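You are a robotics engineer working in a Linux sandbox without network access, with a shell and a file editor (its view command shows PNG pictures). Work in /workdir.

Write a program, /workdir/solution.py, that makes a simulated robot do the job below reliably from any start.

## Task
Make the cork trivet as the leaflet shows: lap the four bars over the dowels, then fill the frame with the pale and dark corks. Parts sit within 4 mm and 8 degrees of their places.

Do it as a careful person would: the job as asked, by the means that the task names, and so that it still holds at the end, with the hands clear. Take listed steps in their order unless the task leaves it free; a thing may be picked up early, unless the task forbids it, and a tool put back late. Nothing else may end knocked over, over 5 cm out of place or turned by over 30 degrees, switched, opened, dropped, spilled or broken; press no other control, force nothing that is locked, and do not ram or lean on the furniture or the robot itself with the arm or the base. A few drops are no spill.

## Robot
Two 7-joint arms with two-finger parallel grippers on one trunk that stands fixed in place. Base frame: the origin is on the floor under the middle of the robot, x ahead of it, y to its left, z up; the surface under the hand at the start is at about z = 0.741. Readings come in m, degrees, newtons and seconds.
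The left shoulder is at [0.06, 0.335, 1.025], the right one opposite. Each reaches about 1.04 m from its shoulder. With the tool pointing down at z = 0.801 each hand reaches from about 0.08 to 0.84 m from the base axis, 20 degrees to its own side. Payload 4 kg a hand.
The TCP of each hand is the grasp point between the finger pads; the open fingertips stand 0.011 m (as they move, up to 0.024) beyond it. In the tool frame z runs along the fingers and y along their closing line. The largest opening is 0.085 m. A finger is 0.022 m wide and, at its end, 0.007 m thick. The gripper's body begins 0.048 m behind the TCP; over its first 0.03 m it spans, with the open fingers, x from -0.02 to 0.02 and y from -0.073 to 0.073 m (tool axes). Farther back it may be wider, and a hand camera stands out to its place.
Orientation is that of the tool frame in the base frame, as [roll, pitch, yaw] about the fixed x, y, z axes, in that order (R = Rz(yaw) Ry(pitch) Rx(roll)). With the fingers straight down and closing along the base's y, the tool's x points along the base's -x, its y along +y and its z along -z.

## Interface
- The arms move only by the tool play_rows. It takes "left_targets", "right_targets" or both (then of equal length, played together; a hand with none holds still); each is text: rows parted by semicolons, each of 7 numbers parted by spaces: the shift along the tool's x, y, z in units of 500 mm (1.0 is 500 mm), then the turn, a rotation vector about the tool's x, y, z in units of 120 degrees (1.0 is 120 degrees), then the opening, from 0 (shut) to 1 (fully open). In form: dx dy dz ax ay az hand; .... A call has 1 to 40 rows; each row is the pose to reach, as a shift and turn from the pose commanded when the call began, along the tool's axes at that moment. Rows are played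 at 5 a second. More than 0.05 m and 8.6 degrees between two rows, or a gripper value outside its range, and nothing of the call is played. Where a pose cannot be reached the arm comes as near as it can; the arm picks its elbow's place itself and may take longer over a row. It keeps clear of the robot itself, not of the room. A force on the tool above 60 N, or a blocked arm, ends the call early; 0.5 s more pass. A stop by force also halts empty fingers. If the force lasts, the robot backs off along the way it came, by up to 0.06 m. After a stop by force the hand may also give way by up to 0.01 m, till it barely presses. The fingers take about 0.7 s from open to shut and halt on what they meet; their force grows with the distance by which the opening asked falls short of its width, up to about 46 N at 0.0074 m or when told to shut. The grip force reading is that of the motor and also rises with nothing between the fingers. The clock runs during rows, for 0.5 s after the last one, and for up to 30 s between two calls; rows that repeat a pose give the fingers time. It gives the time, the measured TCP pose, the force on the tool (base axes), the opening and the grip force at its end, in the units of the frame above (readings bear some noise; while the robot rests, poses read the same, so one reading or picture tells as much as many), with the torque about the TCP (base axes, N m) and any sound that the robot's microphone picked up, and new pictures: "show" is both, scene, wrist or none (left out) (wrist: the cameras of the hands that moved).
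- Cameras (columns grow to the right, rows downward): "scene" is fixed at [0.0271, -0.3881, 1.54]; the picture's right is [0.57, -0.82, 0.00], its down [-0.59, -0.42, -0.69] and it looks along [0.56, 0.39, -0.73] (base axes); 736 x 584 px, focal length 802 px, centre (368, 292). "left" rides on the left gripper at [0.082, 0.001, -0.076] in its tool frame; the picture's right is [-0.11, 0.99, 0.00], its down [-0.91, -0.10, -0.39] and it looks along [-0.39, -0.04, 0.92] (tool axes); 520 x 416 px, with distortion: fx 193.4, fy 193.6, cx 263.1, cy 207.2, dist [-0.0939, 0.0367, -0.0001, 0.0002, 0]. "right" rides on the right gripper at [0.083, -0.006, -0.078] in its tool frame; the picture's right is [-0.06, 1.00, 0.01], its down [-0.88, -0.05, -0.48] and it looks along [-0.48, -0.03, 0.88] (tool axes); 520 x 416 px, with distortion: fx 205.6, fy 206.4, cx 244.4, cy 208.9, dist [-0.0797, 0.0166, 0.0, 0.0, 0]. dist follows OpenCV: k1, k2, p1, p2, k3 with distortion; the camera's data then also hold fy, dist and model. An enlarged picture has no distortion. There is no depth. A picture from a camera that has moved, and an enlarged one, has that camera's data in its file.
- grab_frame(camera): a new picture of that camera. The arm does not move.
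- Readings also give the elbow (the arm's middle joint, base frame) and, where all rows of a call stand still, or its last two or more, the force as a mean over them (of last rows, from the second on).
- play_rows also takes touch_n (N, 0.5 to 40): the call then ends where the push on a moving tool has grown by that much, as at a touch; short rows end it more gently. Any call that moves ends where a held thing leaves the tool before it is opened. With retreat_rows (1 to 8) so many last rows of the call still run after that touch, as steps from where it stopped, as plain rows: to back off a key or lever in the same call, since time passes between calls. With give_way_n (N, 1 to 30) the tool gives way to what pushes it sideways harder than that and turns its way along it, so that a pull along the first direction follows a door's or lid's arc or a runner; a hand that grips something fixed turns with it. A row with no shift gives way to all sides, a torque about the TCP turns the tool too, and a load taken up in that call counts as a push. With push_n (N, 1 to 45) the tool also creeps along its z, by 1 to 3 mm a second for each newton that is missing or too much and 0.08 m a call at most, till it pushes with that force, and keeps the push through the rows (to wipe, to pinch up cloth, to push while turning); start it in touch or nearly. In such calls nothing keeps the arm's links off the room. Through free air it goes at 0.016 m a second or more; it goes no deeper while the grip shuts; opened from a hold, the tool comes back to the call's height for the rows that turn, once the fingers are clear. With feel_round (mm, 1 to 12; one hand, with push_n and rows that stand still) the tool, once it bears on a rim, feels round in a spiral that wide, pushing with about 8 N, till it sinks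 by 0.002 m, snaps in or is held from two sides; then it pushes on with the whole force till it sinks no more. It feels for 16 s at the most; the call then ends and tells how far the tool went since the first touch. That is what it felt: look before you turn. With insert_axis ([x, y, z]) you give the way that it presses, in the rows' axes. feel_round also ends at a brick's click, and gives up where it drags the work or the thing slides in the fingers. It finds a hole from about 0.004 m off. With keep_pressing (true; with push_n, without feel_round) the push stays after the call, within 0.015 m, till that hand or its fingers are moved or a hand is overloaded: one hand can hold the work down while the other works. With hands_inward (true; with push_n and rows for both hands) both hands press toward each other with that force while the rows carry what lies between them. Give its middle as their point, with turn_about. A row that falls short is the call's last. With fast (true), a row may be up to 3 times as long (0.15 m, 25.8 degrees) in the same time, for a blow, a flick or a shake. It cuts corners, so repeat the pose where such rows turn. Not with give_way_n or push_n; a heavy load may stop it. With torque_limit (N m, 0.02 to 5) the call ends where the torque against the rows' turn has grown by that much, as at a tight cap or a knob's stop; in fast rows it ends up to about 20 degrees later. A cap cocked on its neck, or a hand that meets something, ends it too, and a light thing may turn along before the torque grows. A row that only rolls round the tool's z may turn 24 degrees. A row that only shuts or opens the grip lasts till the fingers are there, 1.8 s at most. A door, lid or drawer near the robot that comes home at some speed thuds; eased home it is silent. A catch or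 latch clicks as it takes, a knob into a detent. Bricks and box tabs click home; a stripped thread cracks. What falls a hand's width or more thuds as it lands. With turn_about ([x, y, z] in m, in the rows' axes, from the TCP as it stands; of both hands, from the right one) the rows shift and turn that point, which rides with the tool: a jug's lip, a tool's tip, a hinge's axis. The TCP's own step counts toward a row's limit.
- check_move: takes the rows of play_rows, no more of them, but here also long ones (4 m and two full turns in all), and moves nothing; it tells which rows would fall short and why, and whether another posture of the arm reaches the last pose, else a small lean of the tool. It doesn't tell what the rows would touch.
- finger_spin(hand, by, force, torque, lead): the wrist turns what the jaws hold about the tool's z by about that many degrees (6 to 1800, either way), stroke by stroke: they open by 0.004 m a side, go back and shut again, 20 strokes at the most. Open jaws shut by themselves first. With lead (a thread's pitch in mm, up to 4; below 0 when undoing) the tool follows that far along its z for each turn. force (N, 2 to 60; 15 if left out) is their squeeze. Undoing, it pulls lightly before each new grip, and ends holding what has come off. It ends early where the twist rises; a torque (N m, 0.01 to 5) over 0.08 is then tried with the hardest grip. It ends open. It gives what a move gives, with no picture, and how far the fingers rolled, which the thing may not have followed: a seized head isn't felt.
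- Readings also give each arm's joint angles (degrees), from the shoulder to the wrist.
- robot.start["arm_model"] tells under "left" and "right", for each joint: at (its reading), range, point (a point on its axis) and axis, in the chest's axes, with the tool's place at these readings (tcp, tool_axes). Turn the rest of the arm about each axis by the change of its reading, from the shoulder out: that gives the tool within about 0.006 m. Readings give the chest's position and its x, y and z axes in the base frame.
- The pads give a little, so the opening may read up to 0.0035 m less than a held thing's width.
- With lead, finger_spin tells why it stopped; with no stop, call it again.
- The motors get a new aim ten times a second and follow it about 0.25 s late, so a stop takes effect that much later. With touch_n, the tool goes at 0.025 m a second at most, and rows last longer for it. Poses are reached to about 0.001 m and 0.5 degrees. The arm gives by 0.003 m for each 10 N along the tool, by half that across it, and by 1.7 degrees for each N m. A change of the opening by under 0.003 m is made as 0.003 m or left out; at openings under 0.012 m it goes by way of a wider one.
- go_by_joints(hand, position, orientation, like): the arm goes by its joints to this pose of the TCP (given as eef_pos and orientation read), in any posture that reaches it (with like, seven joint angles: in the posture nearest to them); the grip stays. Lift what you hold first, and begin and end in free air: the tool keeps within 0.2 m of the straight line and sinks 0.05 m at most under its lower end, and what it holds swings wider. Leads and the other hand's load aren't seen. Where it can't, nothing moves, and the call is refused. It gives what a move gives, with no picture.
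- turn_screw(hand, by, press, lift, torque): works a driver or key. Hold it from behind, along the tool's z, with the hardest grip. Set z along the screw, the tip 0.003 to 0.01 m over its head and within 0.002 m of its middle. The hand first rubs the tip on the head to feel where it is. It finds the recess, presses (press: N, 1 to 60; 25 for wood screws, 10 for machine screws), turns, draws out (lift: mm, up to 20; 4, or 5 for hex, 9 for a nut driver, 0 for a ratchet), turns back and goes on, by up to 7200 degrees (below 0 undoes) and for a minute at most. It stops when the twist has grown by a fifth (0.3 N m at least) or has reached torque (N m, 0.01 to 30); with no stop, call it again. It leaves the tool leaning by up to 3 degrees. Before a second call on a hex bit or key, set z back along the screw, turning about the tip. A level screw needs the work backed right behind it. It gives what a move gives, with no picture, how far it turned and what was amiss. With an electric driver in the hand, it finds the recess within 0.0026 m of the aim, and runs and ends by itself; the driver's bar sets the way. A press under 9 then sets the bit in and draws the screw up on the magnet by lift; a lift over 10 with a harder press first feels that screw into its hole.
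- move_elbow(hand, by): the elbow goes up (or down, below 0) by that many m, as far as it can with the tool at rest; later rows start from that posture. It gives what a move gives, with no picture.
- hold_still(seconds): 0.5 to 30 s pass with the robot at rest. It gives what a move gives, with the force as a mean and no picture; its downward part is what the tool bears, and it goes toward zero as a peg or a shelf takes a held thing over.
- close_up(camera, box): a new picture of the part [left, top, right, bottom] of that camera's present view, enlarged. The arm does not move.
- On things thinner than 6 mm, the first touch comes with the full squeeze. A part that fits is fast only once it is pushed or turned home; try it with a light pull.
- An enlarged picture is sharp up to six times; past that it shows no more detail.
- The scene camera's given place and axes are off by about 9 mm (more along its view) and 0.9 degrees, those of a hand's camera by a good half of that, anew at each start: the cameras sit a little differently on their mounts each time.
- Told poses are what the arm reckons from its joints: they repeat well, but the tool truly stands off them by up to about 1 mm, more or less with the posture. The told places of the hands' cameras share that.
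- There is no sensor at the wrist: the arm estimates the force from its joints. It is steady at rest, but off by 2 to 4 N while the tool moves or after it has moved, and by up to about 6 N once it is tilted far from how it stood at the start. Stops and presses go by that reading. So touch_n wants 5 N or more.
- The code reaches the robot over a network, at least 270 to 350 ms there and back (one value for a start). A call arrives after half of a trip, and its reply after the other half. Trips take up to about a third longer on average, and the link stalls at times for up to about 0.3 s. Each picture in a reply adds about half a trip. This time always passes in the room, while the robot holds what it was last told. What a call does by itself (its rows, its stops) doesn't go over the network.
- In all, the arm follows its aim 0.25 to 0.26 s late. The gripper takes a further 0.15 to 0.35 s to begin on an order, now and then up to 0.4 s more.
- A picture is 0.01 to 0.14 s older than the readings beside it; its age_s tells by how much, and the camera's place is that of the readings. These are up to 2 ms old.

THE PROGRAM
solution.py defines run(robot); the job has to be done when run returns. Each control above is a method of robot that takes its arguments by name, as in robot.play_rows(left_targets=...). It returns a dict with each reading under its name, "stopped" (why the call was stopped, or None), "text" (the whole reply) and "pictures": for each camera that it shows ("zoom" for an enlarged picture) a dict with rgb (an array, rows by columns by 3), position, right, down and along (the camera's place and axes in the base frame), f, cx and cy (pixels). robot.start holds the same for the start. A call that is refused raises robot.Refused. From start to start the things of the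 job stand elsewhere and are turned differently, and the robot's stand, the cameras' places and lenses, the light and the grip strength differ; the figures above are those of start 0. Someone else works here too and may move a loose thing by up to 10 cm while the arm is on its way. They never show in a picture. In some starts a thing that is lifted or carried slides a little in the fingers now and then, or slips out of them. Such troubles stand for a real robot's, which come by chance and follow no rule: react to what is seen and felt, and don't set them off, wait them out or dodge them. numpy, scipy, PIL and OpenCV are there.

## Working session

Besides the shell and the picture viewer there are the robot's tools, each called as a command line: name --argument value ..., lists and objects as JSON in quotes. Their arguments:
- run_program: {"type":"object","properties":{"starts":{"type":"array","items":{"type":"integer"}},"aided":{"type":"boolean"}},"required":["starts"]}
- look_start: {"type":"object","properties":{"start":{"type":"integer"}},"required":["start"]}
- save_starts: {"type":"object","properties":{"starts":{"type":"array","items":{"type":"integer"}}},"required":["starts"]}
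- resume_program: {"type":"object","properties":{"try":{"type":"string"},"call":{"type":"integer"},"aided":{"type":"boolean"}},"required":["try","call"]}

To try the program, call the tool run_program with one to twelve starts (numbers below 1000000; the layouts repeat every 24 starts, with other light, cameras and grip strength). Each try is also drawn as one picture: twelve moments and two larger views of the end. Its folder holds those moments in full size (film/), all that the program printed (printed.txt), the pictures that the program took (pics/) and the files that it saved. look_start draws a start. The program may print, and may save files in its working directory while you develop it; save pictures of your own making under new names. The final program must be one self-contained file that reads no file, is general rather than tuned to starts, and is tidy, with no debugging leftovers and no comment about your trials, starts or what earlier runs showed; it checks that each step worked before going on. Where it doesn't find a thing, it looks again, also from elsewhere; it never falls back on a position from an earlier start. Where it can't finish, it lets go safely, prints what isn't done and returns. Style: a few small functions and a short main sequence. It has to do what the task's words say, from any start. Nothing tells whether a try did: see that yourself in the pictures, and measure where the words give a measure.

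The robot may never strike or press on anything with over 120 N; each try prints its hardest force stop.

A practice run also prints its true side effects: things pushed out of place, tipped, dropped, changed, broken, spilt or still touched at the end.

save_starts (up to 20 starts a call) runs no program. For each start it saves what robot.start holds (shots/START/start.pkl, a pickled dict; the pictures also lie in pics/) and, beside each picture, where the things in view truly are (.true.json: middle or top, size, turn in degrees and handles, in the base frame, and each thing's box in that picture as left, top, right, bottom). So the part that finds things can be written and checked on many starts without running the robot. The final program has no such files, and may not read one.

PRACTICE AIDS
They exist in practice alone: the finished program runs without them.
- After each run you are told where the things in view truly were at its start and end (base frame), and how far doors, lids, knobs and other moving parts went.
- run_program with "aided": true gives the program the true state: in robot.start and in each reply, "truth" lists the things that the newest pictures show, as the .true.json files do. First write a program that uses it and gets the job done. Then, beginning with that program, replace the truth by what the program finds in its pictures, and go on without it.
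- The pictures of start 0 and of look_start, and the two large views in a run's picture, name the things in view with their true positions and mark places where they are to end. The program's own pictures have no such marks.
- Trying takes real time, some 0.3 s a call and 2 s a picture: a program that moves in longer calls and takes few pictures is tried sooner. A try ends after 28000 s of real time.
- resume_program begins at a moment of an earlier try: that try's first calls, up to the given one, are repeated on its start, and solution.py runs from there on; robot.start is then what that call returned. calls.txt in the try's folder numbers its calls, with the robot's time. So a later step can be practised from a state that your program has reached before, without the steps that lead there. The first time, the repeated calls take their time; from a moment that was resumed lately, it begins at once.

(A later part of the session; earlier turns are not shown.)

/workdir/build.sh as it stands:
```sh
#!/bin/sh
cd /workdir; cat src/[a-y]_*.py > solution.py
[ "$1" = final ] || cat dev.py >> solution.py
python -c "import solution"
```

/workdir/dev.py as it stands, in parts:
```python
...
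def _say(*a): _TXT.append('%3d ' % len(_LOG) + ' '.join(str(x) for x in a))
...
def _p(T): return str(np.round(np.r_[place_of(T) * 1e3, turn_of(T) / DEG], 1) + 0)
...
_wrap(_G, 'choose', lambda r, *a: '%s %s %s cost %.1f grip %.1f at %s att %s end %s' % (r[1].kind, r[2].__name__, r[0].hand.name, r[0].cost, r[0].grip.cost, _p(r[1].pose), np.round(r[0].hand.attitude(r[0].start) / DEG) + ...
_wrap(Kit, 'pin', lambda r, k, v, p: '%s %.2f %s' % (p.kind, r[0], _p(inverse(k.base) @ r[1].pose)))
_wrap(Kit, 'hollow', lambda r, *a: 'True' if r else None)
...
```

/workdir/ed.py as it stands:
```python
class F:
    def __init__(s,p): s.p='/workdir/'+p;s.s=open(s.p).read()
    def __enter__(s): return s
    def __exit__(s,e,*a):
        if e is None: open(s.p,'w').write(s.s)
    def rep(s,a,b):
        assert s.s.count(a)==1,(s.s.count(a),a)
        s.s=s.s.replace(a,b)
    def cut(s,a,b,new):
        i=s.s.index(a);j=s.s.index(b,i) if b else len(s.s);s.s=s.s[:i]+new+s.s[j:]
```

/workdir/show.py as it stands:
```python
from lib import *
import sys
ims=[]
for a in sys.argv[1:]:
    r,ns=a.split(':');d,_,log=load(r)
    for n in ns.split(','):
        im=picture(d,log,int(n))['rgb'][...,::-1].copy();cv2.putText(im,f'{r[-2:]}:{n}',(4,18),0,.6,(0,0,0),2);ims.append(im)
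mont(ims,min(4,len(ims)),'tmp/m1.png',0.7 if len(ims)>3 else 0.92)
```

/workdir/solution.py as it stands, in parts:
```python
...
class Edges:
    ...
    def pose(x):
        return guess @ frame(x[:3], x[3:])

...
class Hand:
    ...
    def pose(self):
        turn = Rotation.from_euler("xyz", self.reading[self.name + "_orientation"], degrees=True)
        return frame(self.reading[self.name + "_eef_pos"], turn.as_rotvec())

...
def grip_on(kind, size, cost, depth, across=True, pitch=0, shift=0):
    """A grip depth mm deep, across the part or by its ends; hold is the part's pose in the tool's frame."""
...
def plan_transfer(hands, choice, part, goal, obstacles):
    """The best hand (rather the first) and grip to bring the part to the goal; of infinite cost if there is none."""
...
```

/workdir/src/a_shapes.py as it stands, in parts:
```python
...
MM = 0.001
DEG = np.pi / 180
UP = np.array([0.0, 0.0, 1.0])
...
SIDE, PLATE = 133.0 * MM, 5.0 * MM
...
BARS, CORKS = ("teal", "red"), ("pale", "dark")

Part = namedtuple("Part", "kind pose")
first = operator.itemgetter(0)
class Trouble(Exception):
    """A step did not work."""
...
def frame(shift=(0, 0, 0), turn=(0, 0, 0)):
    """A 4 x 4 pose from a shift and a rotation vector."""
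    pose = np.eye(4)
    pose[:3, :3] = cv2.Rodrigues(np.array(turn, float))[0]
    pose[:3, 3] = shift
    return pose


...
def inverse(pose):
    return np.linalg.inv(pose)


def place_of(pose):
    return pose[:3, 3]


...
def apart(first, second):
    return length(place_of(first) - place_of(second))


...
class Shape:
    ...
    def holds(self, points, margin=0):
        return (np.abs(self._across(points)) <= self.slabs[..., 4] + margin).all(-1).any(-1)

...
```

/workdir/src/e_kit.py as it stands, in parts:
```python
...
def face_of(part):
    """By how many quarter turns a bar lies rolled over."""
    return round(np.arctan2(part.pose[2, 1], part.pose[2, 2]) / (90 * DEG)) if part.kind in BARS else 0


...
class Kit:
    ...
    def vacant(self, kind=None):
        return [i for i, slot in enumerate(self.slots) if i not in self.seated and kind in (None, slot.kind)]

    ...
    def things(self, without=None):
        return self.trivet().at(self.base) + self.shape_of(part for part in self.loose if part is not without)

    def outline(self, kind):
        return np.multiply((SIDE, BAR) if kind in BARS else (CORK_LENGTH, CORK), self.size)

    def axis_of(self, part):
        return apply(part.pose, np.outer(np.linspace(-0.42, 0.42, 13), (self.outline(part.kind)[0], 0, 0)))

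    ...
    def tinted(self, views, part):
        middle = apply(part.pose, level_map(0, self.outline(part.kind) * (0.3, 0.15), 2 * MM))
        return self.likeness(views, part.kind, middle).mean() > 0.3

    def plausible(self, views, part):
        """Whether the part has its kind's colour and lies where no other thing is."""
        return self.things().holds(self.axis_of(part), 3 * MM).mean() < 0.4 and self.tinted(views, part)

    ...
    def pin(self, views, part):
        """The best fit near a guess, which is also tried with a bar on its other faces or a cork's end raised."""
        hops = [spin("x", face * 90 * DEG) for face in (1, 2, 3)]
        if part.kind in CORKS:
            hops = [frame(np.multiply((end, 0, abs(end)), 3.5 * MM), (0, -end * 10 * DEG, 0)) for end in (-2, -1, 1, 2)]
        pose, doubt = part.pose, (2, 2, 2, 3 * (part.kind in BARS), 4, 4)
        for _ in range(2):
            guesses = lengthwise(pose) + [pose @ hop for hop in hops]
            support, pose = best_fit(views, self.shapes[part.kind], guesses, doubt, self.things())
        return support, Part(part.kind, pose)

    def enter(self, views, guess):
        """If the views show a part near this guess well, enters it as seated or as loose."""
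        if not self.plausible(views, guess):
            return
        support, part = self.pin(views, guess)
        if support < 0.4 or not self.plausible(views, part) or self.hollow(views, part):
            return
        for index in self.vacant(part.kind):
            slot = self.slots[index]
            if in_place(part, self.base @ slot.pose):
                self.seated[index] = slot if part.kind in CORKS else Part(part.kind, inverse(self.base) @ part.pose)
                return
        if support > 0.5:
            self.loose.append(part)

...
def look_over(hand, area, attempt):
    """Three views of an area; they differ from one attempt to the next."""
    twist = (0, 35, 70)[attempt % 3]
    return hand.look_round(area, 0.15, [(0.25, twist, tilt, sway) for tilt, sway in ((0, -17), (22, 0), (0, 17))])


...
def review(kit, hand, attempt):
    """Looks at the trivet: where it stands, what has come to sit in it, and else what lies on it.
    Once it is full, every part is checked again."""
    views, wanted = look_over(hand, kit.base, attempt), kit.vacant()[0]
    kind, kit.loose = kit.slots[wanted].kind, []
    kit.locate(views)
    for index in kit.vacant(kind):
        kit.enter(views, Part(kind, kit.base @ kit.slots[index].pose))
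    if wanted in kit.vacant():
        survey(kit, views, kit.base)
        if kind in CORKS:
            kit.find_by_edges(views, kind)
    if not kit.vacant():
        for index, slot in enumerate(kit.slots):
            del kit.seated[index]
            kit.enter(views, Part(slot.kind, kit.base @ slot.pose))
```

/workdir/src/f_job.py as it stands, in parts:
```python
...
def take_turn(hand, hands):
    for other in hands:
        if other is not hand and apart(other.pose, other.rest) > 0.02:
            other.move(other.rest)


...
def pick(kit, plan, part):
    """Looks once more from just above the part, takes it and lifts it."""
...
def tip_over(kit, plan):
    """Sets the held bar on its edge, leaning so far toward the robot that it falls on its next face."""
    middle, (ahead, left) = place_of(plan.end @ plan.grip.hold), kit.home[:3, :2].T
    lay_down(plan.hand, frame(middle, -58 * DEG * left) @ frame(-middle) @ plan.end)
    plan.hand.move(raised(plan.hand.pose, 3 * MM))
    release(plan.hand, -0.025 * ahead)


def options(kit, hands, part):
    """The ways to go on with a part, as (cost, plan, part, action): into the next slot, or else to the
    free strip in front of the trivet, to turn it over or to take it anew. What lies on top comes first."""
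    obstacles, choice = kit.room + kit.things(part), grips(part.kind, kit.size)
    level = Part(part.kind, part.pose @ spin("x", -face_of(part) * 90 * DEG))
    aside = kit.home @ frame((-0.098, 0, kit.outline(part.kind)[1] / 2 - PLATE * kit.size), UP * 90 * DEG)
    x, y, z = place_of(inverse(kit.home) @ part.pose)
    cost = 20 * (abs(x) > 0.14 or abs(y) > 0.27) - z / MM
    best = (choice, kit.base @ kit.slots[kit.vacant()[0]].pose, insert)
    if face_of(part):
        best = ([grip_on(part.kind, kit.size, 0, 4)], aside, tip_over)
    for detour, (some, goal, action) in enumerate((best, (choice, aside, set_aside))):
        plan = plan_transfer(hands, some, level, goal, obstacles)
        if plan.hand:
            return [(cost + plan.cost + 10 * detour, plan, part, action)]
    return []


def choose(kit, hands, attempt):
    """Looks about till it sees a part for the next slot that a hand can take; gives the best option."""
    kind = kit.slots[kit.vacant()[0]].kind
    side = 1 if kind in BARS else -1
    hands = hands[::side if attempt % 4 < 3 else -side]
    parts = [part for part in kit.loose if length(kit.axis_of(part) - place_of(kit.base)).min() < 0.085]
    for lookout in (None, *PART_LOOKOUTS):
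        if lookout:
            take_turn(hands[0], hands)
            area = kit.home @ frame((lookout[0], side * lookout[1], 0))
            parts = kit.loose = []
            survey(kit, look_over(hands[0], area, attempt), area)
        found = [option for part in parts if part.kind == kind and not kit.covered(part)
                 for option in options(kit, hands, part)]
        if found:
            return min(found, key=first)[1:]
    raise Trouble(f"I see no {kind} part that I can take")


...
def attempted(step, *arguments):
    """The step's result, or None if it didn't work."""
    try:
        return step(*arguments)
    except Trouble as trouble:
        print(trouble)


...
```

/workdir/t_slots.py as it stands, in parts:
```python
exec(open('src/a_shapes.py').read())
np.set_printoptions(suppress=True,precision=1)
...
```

run_program --starts '[55,75]' --aided true

```text
start 55: the program ran to its end; ended at 833 s after 391 calls; force stops 0; side effects: none; picture: runs/014_start55/film.png
truly, at the start (base frame, m): trivet base middle [0.676, 0.021, 0.751], turned -103.0 degrees; teal frame bar middle [0.616, 0.215, 0.748], turned 66.0 degrees; teal frame bar middle [0.74, 0.185, 0.748], turned 79.0 degrees; red frame bar middle [0.688, 0.202, 0.748], turned -120.0 degrees; red frame bar middle [0.804, 0.136, 0.748], turned -124.0 degrees; pale cork middle [0.562, -0.076, 0.751], turned -103.0 degrees; pale cork middle [0.603, -0.168, 0.751], turned -103.0 degrees; dark cork middle [0.736, -0.115, 0.751], turned -103.0 degrees; dark cork middle [0.66, -0.181, 0.751], turned -103.0 degrees; pale cork middle [0.678, -0.102, 0.751], turned -103.0 degrees; pale cork middle [0.717, -0.201, 0.751], turned 74.0 degrees; dark cork middle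 [0.62, -0.089, 0.751], turned -103.0 degrees; dark cork middle [0.545, -0.155, 0.751], turned -103.0 degrees; towel middle [0.644, -0.411, 0.758], its own corners [[0.527, -0.384, 0.739], [0.609, -0.446, 0.739], [0.776, -0.395, 0.745], [0.682, -0.456, 0.763]], 19% lying open; steel tray middle [0.614, -0.427, 0.744], turned -103.0 degrees; project board middle [0.676, 0.021, 0.739], turned -103.0 degrees
truly, at the end (base frame, m): trivet base middle [0.677, 0.02, 0.751], turned -102.0 degrees; teal frame bar middle [0.732, 0.009, 0.754], turned 78.0 degrees; teal frame bar middle [0.623, 0.032, 0.754], turned 77.0 degrees; red frame bar middle [0.689, 0.074, 0.754], turned 168.0 degrees; red frame bar middle [0.665, -0.034, 0.754], turned 168.0 degrees; pale cork middle [0.707, -0.011, 0.756], turned -102.0 degrees; pale cork middle [0.646, 0.052, 0.756], turned -103.0 degrees; dark cork middle [0.651, 0.013, 0.757], turned 168.0 degrees; dark cork middle [0.644, -0.011, 0.756], turned 168.0 degrees; pale cork middle [0.67, 0.047, 0.756], turned -102.0 degrees; pale cork middle [0.684, -0.006, 0.756], turned 78.0 degrees; dark cork middle [0.704, 0.026, 0.756], turned 168.0 degrees; dark cork middle [0.709, 0.05, 0.756], turned 168.0 degrees; steel tray middle [0.614, -0.427, 0.744], turned -103.0 degrees; towel middle [0.644, -0.411, 0.758], its own corners [[0.527, -0.384, 0.739], [0.609, -0.446, 0.739], [0.776, -0.395, 0.745], [0.682, -0.456, 0.763]], 19% lying open; paint caddy middle [0.686, 0.441, 0.748], turned -109.0 degrees
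384 I see no teal part that I can take
391 The trivet is complete.

start 75: the program crashed; ended at 842 s after 410 calls; force stops 0; side effects: none; picture: runs/014_start75/film.png
truly, at the start (base frame, m): trivet base middle [0.707, 0.029, 0.767], turned -108.0 degrees; teal frame bar middle [0.688, 0.227, 0.764], turned -97.0 degrees; teal frame bar middle [0.791, 0.191, 0.764], turned -108.0 degrees; red frame bar middle [0.748, 0.211, 0.764], turned 72.0 degrees; red frame bar middle [0.841, 0.179, 0.764], turned 70.0 degrees; pale cork middle [0.584, -0.066, 0.767], turned -108.0 degrees; pale cork middle [0.669, -0.186, 0.767], turned 72.0 degrees; dark cork middle [0.725, -0.204, 0.767], turned -108.0 degrees; dark cork middle [0.613, -0.167, 0.767], turned 72.0 degrees; pale cork middle [0.696, -0.103, 0.767], turned -108.0 degrees; pale cork middle [0.753, -0.121, 0.767], turned -108.0 degrees; dark cork middle [0.64, -0.084, 0.767], turned -108.0 degrees; dark cork middle [0.532, -0.161, 0.767], turned 89.0 degrees; towel middle [0.644, -0.382, 0.773], its own corners [[0.53, -0.361, 0.754], [0.614, -0.421, 0.754], [0.766, -0.36, 0.761], [0.677, -0.432, 0.781]], 18% lying open; steel tray middle [0.618, -0.402, 0.759], turned -103.0 degrees; project board middle [0.707, 0.029, 0.754], turned -108.0 degrees
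truly, at the end (base frame, m): trivet base middle [0.709, 0.028, 0.767], turned -108.0 degrees; teal frame bar middle [0.767, 0.01, 0.77], turned -108.0 degrees; teal frame bar middle [0.651, 0.046, 0.77], turned -108.0 degrees; red frame bar middle [0.728, 0.086, 0.77], turned -18.0 degrees; red frame bar middle [0.691, -0.03, 0.77], turned -18.0 degrees; pale cork middle [0.739, -0.009, 0.773], turned -108.0 degrees; pale cork middle [0.714, -0.002, 0.773], turned 72.0 degrees; dark cork middle [0.679, 0.023, 0.773], turned 162.0 degrees; dark cork middle [0.739, 0.033, 0.773], turned -18.0 degrees; pale cork middle [0.679, 0.066, 0.773], turned -108.0 degrees; pale cork middle [0.705, 0.058, 0.773], turned -108.0 degrees; dark cork middle [0.671, -0.003, 0.773], turned 162.0 degrees; dark cork middle [0.748, 0.059, 0.773], turned -18.0 degrees; project board middle [0.707, 0.029, 0.754], turned -108.0 degrees; trivet leaflet middle [0.979, -0.014, 0.884], turned -104.0 degrees; steel tray middle [0.618, -0.402, 0.759], turned -103.0 degrees
335 the dark part is not held as it should be
404 I see no teal part that I can take
Traceback (most recent call last):
  File "solution.py", line 1094, in run
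    try: _run(_Rec(robot))
         ~~~~^^^^^^^^^^^^^
  File "solution.py", line 1048, in run
    missing = assemble(kit, hands) if kit else BARS + CORKS
              ~~~~~~~~^^^^^^^^^^^^
  File "solution.py", line 1039, in assemble
    attempted(review, kit, min(hands, key=lambda hand: apart(hand.pose, kit.base)), attempt)
    ~~~~~~~~~^^^^^^^^^^^^^^^^^^^^^^^^^^^^^^^^^^^^^^^^^^^^^^^^^^^^^^^^^^^^^^^^^^^^^^^^^^^^^^^
  File "solution.py", line 1030, in attempted
    return step(*arguments)
  File "solution.py", line 1072, in g
    r = f(*a, **k)
  File "solution.py", line 837, in review
    views, wanted = look_over(hand, kit.base, attempt), kit.vacant()[0]
                                                        ~~~~~~~~~~~~^^^
IndexError: list index out of range
```

```bash
cd /workdir; python ev.py 011
```

```text
(no output)
```

```bash
cd /workdir && python ev.py 014; for s in 55 75; do n=$(grep -m1 "vacant \[[0-3]\(, [0-3]\)*\]" runs/014_start$s/dbg.txt | awk '{print $1}'); grep "^ *$n " runs/014_start$s/dbg.txt | cut -c1-100|head -8; done; grep -B5 -A2 "not held" runs/014_start75/dbg.txt | cut -c1-170; grep -h "^ *[0-9]* \(best_\)\?fit <locate" runs/014*/dbg.txt | awk '{print $4}' | sort | head -5 | xargs
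```

```text
014_start55 391 calls in place 12/12 max 2.2 mm 1 deg cal [('125.1', '0.76'), ('125.2', '0.85')] reviews 13 cpu ['120']
    384 PRINT I see no teal part that I can take
014_start75 410 calls in place 12/12 max 1.8 mm 0 deg cal [('137.6', '0.82'), ('138.1', '0.79')] reviews 13 cpu ['101']
    335 PRINT the dark part is not held as it should be
    404 PRINT I see no teal part that I can take
    IndexError: list index out of range
347 fit <locate> 0.74 d[-0.1 -0.2  0.   0.   0.  -0.1]
347 pin <enter> dark 0.63 [-24.2 -12.8  10.6  -4.9   0.  179. ]
347 pin <enter> teal 0.88 [55.3  0.5  7.6 69.6 69.8 68.5]
347 pin <enter> teal 0.85 [-55.1   0.3   7.8   1.1  -1.4 -90.3]
347 pin <enter> red 0.86 [   0.3   55.5    7.7   -0.1   -1.  -179.7]
347 pin <enter> red 0.81 [  0.  -55.6   7.7   0.    0.3   0. ]
347 pin <enter> pale 0.81 [ 35.8 -24.6  10.5   0.6   0.6 -90.1]
347 pin <enter> pale 0.75 [ 12.3 -24.4  10.    0.1   0.1 -90. ]
367 fit <locate> 0.79 d[-0.2 -0.1  0.   0.   0.   0. ]
367 pin <enter> dark 0.63 [-26.5 -13.5  10.3  -2.8   0.  179.9]
367 pin <enter> teal 0.96 [  61.1    0.     7.9 -127.2 -126.6    1.6]
367 pin <enter> teal 0.90 [-61.    0.6   8.3  70.3 -70.4 -68.8]
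367 pin <enter> red 0.90 [   0.5   60.9    8.3   -0.2   -2.5 -180. ]
367 pin <enter> red 0.89 [  0.3 -60.9   8.3   2.6   0.1  -0.2]
367 pin <enter> pale 0.80 [ 39.5 -26.3  11.2   1.    1.  -90.1]
367 pin <enter> pale 0.77 [ 14.  -27.1  10.9   0.1   0.1 -89.6]
329 best_fit <pick> 0.45 d[-0.7 -1.6  0.1  0.   0.1  0.2]
330 grip <pick> ask 60.0 got 60.5
331 lower <pick> short 0.1 err [ 0.1 -0.2  0.1] F [-0.3, -1.5, 1.7]
332 grip <pick> ask 40.0 got 40.4
333 grip <release> ask 40.4 got 40.4
335 PRINT the dark part is not held as it should be
341 fit <locate> 0.79 d[0. 0. 0. 0. 0. 0.]
341 pin <enter> dark 0.54 [  16.5   12.9   24.5   -6.3   -0.1 -178.5]
0.67 0.68 0.70 0.70 0.71
```

```bash
cd /workdir && awk '$1>=310 && $1<=348' runs/014_start75/dbg.txt | grep -v "grip\|locate" | cut -c1-150; python show.py 014_start75:323,325,327,329
```

```text
311 fit <watch> 0.86 d[-0.1 -0.2  0.3  0.   0.   0.1]
312 lower <insert> short -0.6 err [ 0.1 -0.2 -0.6] F [-1.3, 0.0, 0.4]
321 pin <enter> dark 0.68 [ -27.   -40.6    9.9   -0.7    0.  -179.5]
321 review <attempted> vacant [11] loose [] cpu 90
327 pin <enter> dark 0.88 [  86.6 -216.6    4.5   -1.     1.    89.1]
327 pin <enter> dark 0.51 [  76.8 -217.7   17.3    1.7   -1.8   89.1]
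327 survey <choose> dark dark
329 best_fit <pick> 0.45 d[-0.7 -1.6  0.1  0.   0.1  0.2]
331 lower <pick> short 0.1 err [ 0.1 -0.2  0.1] F [-0.3, -1.5, 1.7]
335 PRINT the dark part is not held as it should be
341 pin <enter> dark 0.54 [  16.5   12.9   24.5   -6.3   -0.1 -178.5]
341 survey <review> 
341 review <attempted> vacant [11] loose [] cpu 95
347 pin <enter> dark 0.89 [  86.5 -216.7    4.8   -1.2    1.2   89. ]
347 pin <enter> dark 0.48 [-26.2 -44.1  26.3 -36.4   2.6 169.7]
347 pin <enter> dark 0.47 [  81.8 -216.1   20.4   -0.3    0.3   90.9]
347 survey <choose> dark
```

View /workdir/tmp/m1.png

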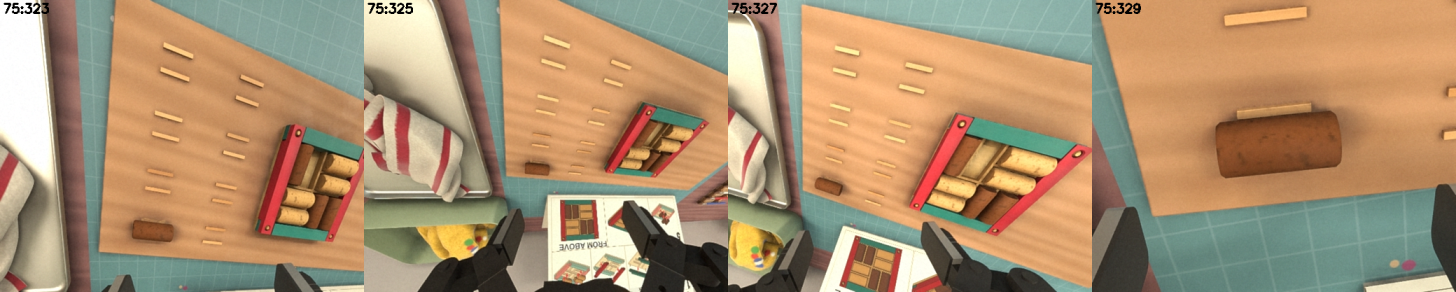

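```bash
cd /workdir && python - <<'EOF'
from ed import F
with F('src/a_shapes.py') as f:
    f.rep('''Part = namedtuple("Part", "kind pose")''','''Part = namedtuple("Part", "kind pose support", defaults=[0])''')
with F('src/e_kit.py') as f:
    f.rep('''        return self.things().holds(self.axis_of(part), 3 * MM).mean() < 0.4 and self.tinted(views, part)''','''        taken = self.things().holds(self.axis_of(part), 0.3 * self.outline(part.kind)[1])
        return taken.mean() < 0.45 and self.tinted(views, part)''')
    f.rep("return support, Part(part.kind, pose)","return Part(part.kind, pose, support)")
    f.rep('''        support, part = self.pin(views, guess)
        if support < 0.4''','''        part = self.pin(views, guess)
        if part.support < 0.4''')
    f.rep("        if support > 0.5:\n            self.loose","        if part.support > 0.5:\n            self.loose")
    f.rep("((0, -17), (22, 0), (0, 17))","((0, -20), (20, 0), (0, 20))")
    f.rep("every part is checked again","every cork is checked again")
    f.rep('''        for index, slot in enumerate(kit.slots):
            del kit.seated[index]
            kit.enter(views, Part(slot.kind, kit.base @ slot.pose))''','''        for index, slot in enumerate(kit.slots):
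            if slot.kind in CORKS:
                del kit.seated[index]
                kit.enter(views, Part(slot.kind, kit.base @ slot.pose))''')
with F('src/f_job.py') as f:
    f.rep("x, y, z = place_of(inverse","x, y, _ = place_of(inverse")
    f.rep("- z / MM","+ 60 * max(0, 0.65 - part.support)")
    f.rep('''        attempted(review, kit, min(hands''','''        if kit.vacant():
            attempted(review, kit, min(hands''')
    f.rep('''        found = [option for''','''        if not kit.vacant(kind):
            raise Trouble(f"the {kind} part is in its place after all")
        found = [option for''')
with F('dev.py') as f:
    f.rep("(p.kind, r[0], _p(inverse(k.base) @ r[1].pose))","(p.kind, r.support, _p(inverse(k.base) @ r.pose))")
EOF
cat > exp_tip.py <<'EOF'


def assemble(kit, hands):
    plan, part, action = choose(kit, hands, 0)
    aside = kit.home @ frame((-0.098, 0, kit.outline(part.kind)[1] / 2 - PLATE * kit.size), UP * 90 * DEG)
    part = min((p for p in kit.loose if p.kind == 'teal'), key=lambda p: p.pose[0, 3])
    plan = plan_transfer(hands, [grip_on(part.kind, kit.size, 0, 4)], part, aside, kit.room + kit.things(part))
    pick(kit, plan, part)
    tip_over(kit, plan)
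    for attempt in range(5):
        attempted(review, kit, hands[0], attempt)
        if len(kit.vacant()) < 12: break
        kit.loose = [p for p in kit.loose if apart(p.pose, aside) < 0.05]
        if not kit.loose: break
        _, plan, part, action = options(kit, hands[::1 if attempt != 1 else -1], kit.loose[0])[0]
        _say('DROP face', face_of(part), action.__name__, plan.hand.name, _p(inverse(aside) @ part.pose))
        take_turn(plan.hand, hands); pick(kit, plan, part); action(kit, plan); take_turn(hands[0], hands)
    return []
EOF
./build.sh && cat exp_tip.py >> solution.py
```

```text
(no output)
```

run_program --starts '[54,75]' --aided true

```text
start 54: the program crashed; ended at 146 s after 59 calls; force stops 0; side effects: none; picture: runs/015_start54/film.png
truly, at the start (base frame, m): trivet base middle [0.586, 0.082, 0.754], turned -97.0 degrees; teal frame bar middle [0.504, 0.288, 0.75], turned 90.0 degrees; teal frame bar middle [0.645, 0.269, 0.75], turned -105.0 degrees; red frame bar middle [0.565, 0.268, 0.75], turned 78.0 degrees; red frame bar middle [0.707, 0.23, 0.75], turned -80.0 degrees; pale cork middle [0.477, -0.034, 0.754], turned -97.0 degrees; pale cork middle [0.528, -0.127, 0.754], turned -97.0 degrees; dark cork middle [0.661, -0.056, 0.754], turned -97.0 degrees; dark cork middle [0.59, -0.135, 0.754], turned 79.0 degrees; pale cork middle [0.6, -0.049, 0.754], turned -97.0 degrees; pale cork middle [0.651, -0.142, 0.754], turned -97.0 degrees; dark cork middle [0.538, -0.041, 0.754], turned -97.0 degrees; dark cork middle [0.466, -0.12, 0.754], turned -97.0 degrees; green poster colour jar middle [0.635, 0.396, 0.758], turned -111.0 degrees; project board middle [0.586, 0.082, 0.74], turned -97.0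 degrees; purple poster colour jar middle [0.658, 0.486, 0.758], turned -84.0 degrees
truly, at the end (base frame, m): trivet base middle [0.586, 0.082, 0.754], turned -97.0 degrees; teal frame bar middle [0.498, 0.092, 0.75], turned 82.0 degrees; teal frame bar middle [0.645, 0.269, 0.75], turned -105.0 degrees; red frame bar middle [0.565, 0.268, 0.75], turned 78.0 degrees; red frame bar middle [0.707, 0.23, 0.75], turned -80.0 degrees; pale cork middle [0.477, -0.034, 0.754], turned -97.0 degrees; pale cork middle [0.528, -0.127, 0.754], turned -97.0 degrees; dark cork middle [0.661, -0.056, 0.754], turned -97.0 degrees; dark cork middle [0.59, -0.135, 0.753], turned 80.0 degrees; pale cork middle [0.6, -0.049, 0.754], turned -97.0 degrees; pale cork middle [0.651, -0.142, 0.754], turned -97.0 degrees; dark cork middle [0.538, -0.041, 0.754], turned -97.0 degrees; dark cork middle [0.467, -0.12, 0.754], turned -97.0 degrees; project board middle [0.586, 0.082, 0.74], turned -97.0 degrees; green poster colour jar middle [0.635, 0.396, 0.758], turned -111.0 degrees; steel tray middle [0.632, -0.37, 0.747], turned -89.0 degrees
Traceback (most recent call last):
  File "solution.py", line 1099, in run
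    try: _run(_Rec(robot))
         ~~~~^^^^^^^^^^^^^
  File "solution.py", line 1053, in run
    missing = assemble(kit, hands) if kit else BARS + CORKS
              ~~~~~~~~^^^^^^^^^^^^
  File "solution.py", line 1119, in assemble
    take_turn(plan.hand, hands); pick(kit, plan, part); action(kit, plan); take_turn(hands[0], hands)
                                 ~~~~^^^^^^^^^^^^^^^^^
  File "solution.py", line 891, in pick
    hand.move(raised(tool, CARRY), 0.015)
    ~~~~~~~~~^^^^^^^^^^^^^^^^^^^^^^^^^^^^
  File "solution.py", line 512, in move
    raise Trouble(f"the {self.name} arm {stopped}")
<run_path>.Trouble: the left arm stopped in row 5 (left hand): the held thing left the tool; the commanded pose is now the measured one

start 75: the program ran to its end; ended at 395 s after 148 calls; force stops 0; side effects: none; picture: runs/015_start75/film.png
truly, at the start (base frame, m): trivet base middle [0.707, 0.029, 0.767], turned -108.0 degrees; teal frame bar middle [0.688, 0.227, 0.764], turned -97.0 degrees; teal frame bar middle [0.791, 0.191, 0.764], turned -108.0 degrees; red frame bar middle [0.748, 0.211, 0.764], turned 72.0 degrees; red frame bar middle [0.841, 0.179, 0.764], turned 70.0 degrees; pale cork middle [0.584, -0.066, 0.767], turned -108.0 degrees; pale cork middle [0.669, -0.186, 0.767], turned 72.0 degrees; dark cork middle [0.725, -0.204, 0.767], turned -108.0 degrees; dark cork middle [0.613, -0.167, 0.767], turned 72.0 degrees; pale cork middle [0.696, -0.103, 0.767], turned -108.0 degrees; pale cork middle [0.753, -0.121, 0.767], turned -108.0 degrees; dark cork middle [0.64, -0.084, 0.767], turned -108.0 degrees; dark cork middle [0.532, -0.161, 0.767], turned 89.0 degrees; towel middle [0.644, -0.382, 0.773], its own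 corners [[0.53, -0.361, 0.754], [0.614, -0.421, 0.754], [0.766, -0.36, 0.761], [0.677, -0.432, 0.781]], 18% lying open; steel tray middle [0.618, -0.402, 0.759], turned -103.0 degrees; project board middle [0.707, 0.029, 0.754], turned -108.0 degrees
truly, at the end (base frame, m): trivet base middle [0.709, 0.029, 0.767], turned -108.0 degrees; teal frame bar middle [0.767, 0.01, 0.77], turned -108.0 degrees; teal frame bar middle [0.791, 0.191, 0.764], turned -108.0 degrees; red frame bar middle [0.748, 0.211, 0.764], turned 72.0 degrees; red frame bar middle [0.841, 0.179, 0.764], turned 70.0 degrees; pale cork middle [0.584, -0.066, 0.767], turned -108.0 degrees; pale cork middle [0.669, -0.186, 0.767], turned 72.0 degrees; dark cork middle [0.725, -0.204, 0.767], turned -108.0 degrees; dark cork middle [0.613, -0.167, 0.767], turned 72.0 degrees; pale cork middle [0.696, -0.103, 0.767], turned -108.0 degrees; pale cork middle [0.753, -0.121, 0.767], turned -108.0 degrees; dark cork middle [0.64, -0.084, 0.767], turned -108.0 degrees; dark cork middle [0.532, -0.161, 0.767], turned 89.0 degrees; steel tray middle [0.618, -0.402, 0.759], turned -103.0 degrees; towel middle [0.644, -0.382, 0.773], its own corners [[0.53, -0.361, 0.754], [0.614, -0.421, 0.754], [0.766, -0.36, 0.761], [0.677, -0.432, 0.781]], 18% lying open; paint caddy middle [0.7, 0.513, 0.762], turned -105.0 degrees
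148 The trivet is complete.
```

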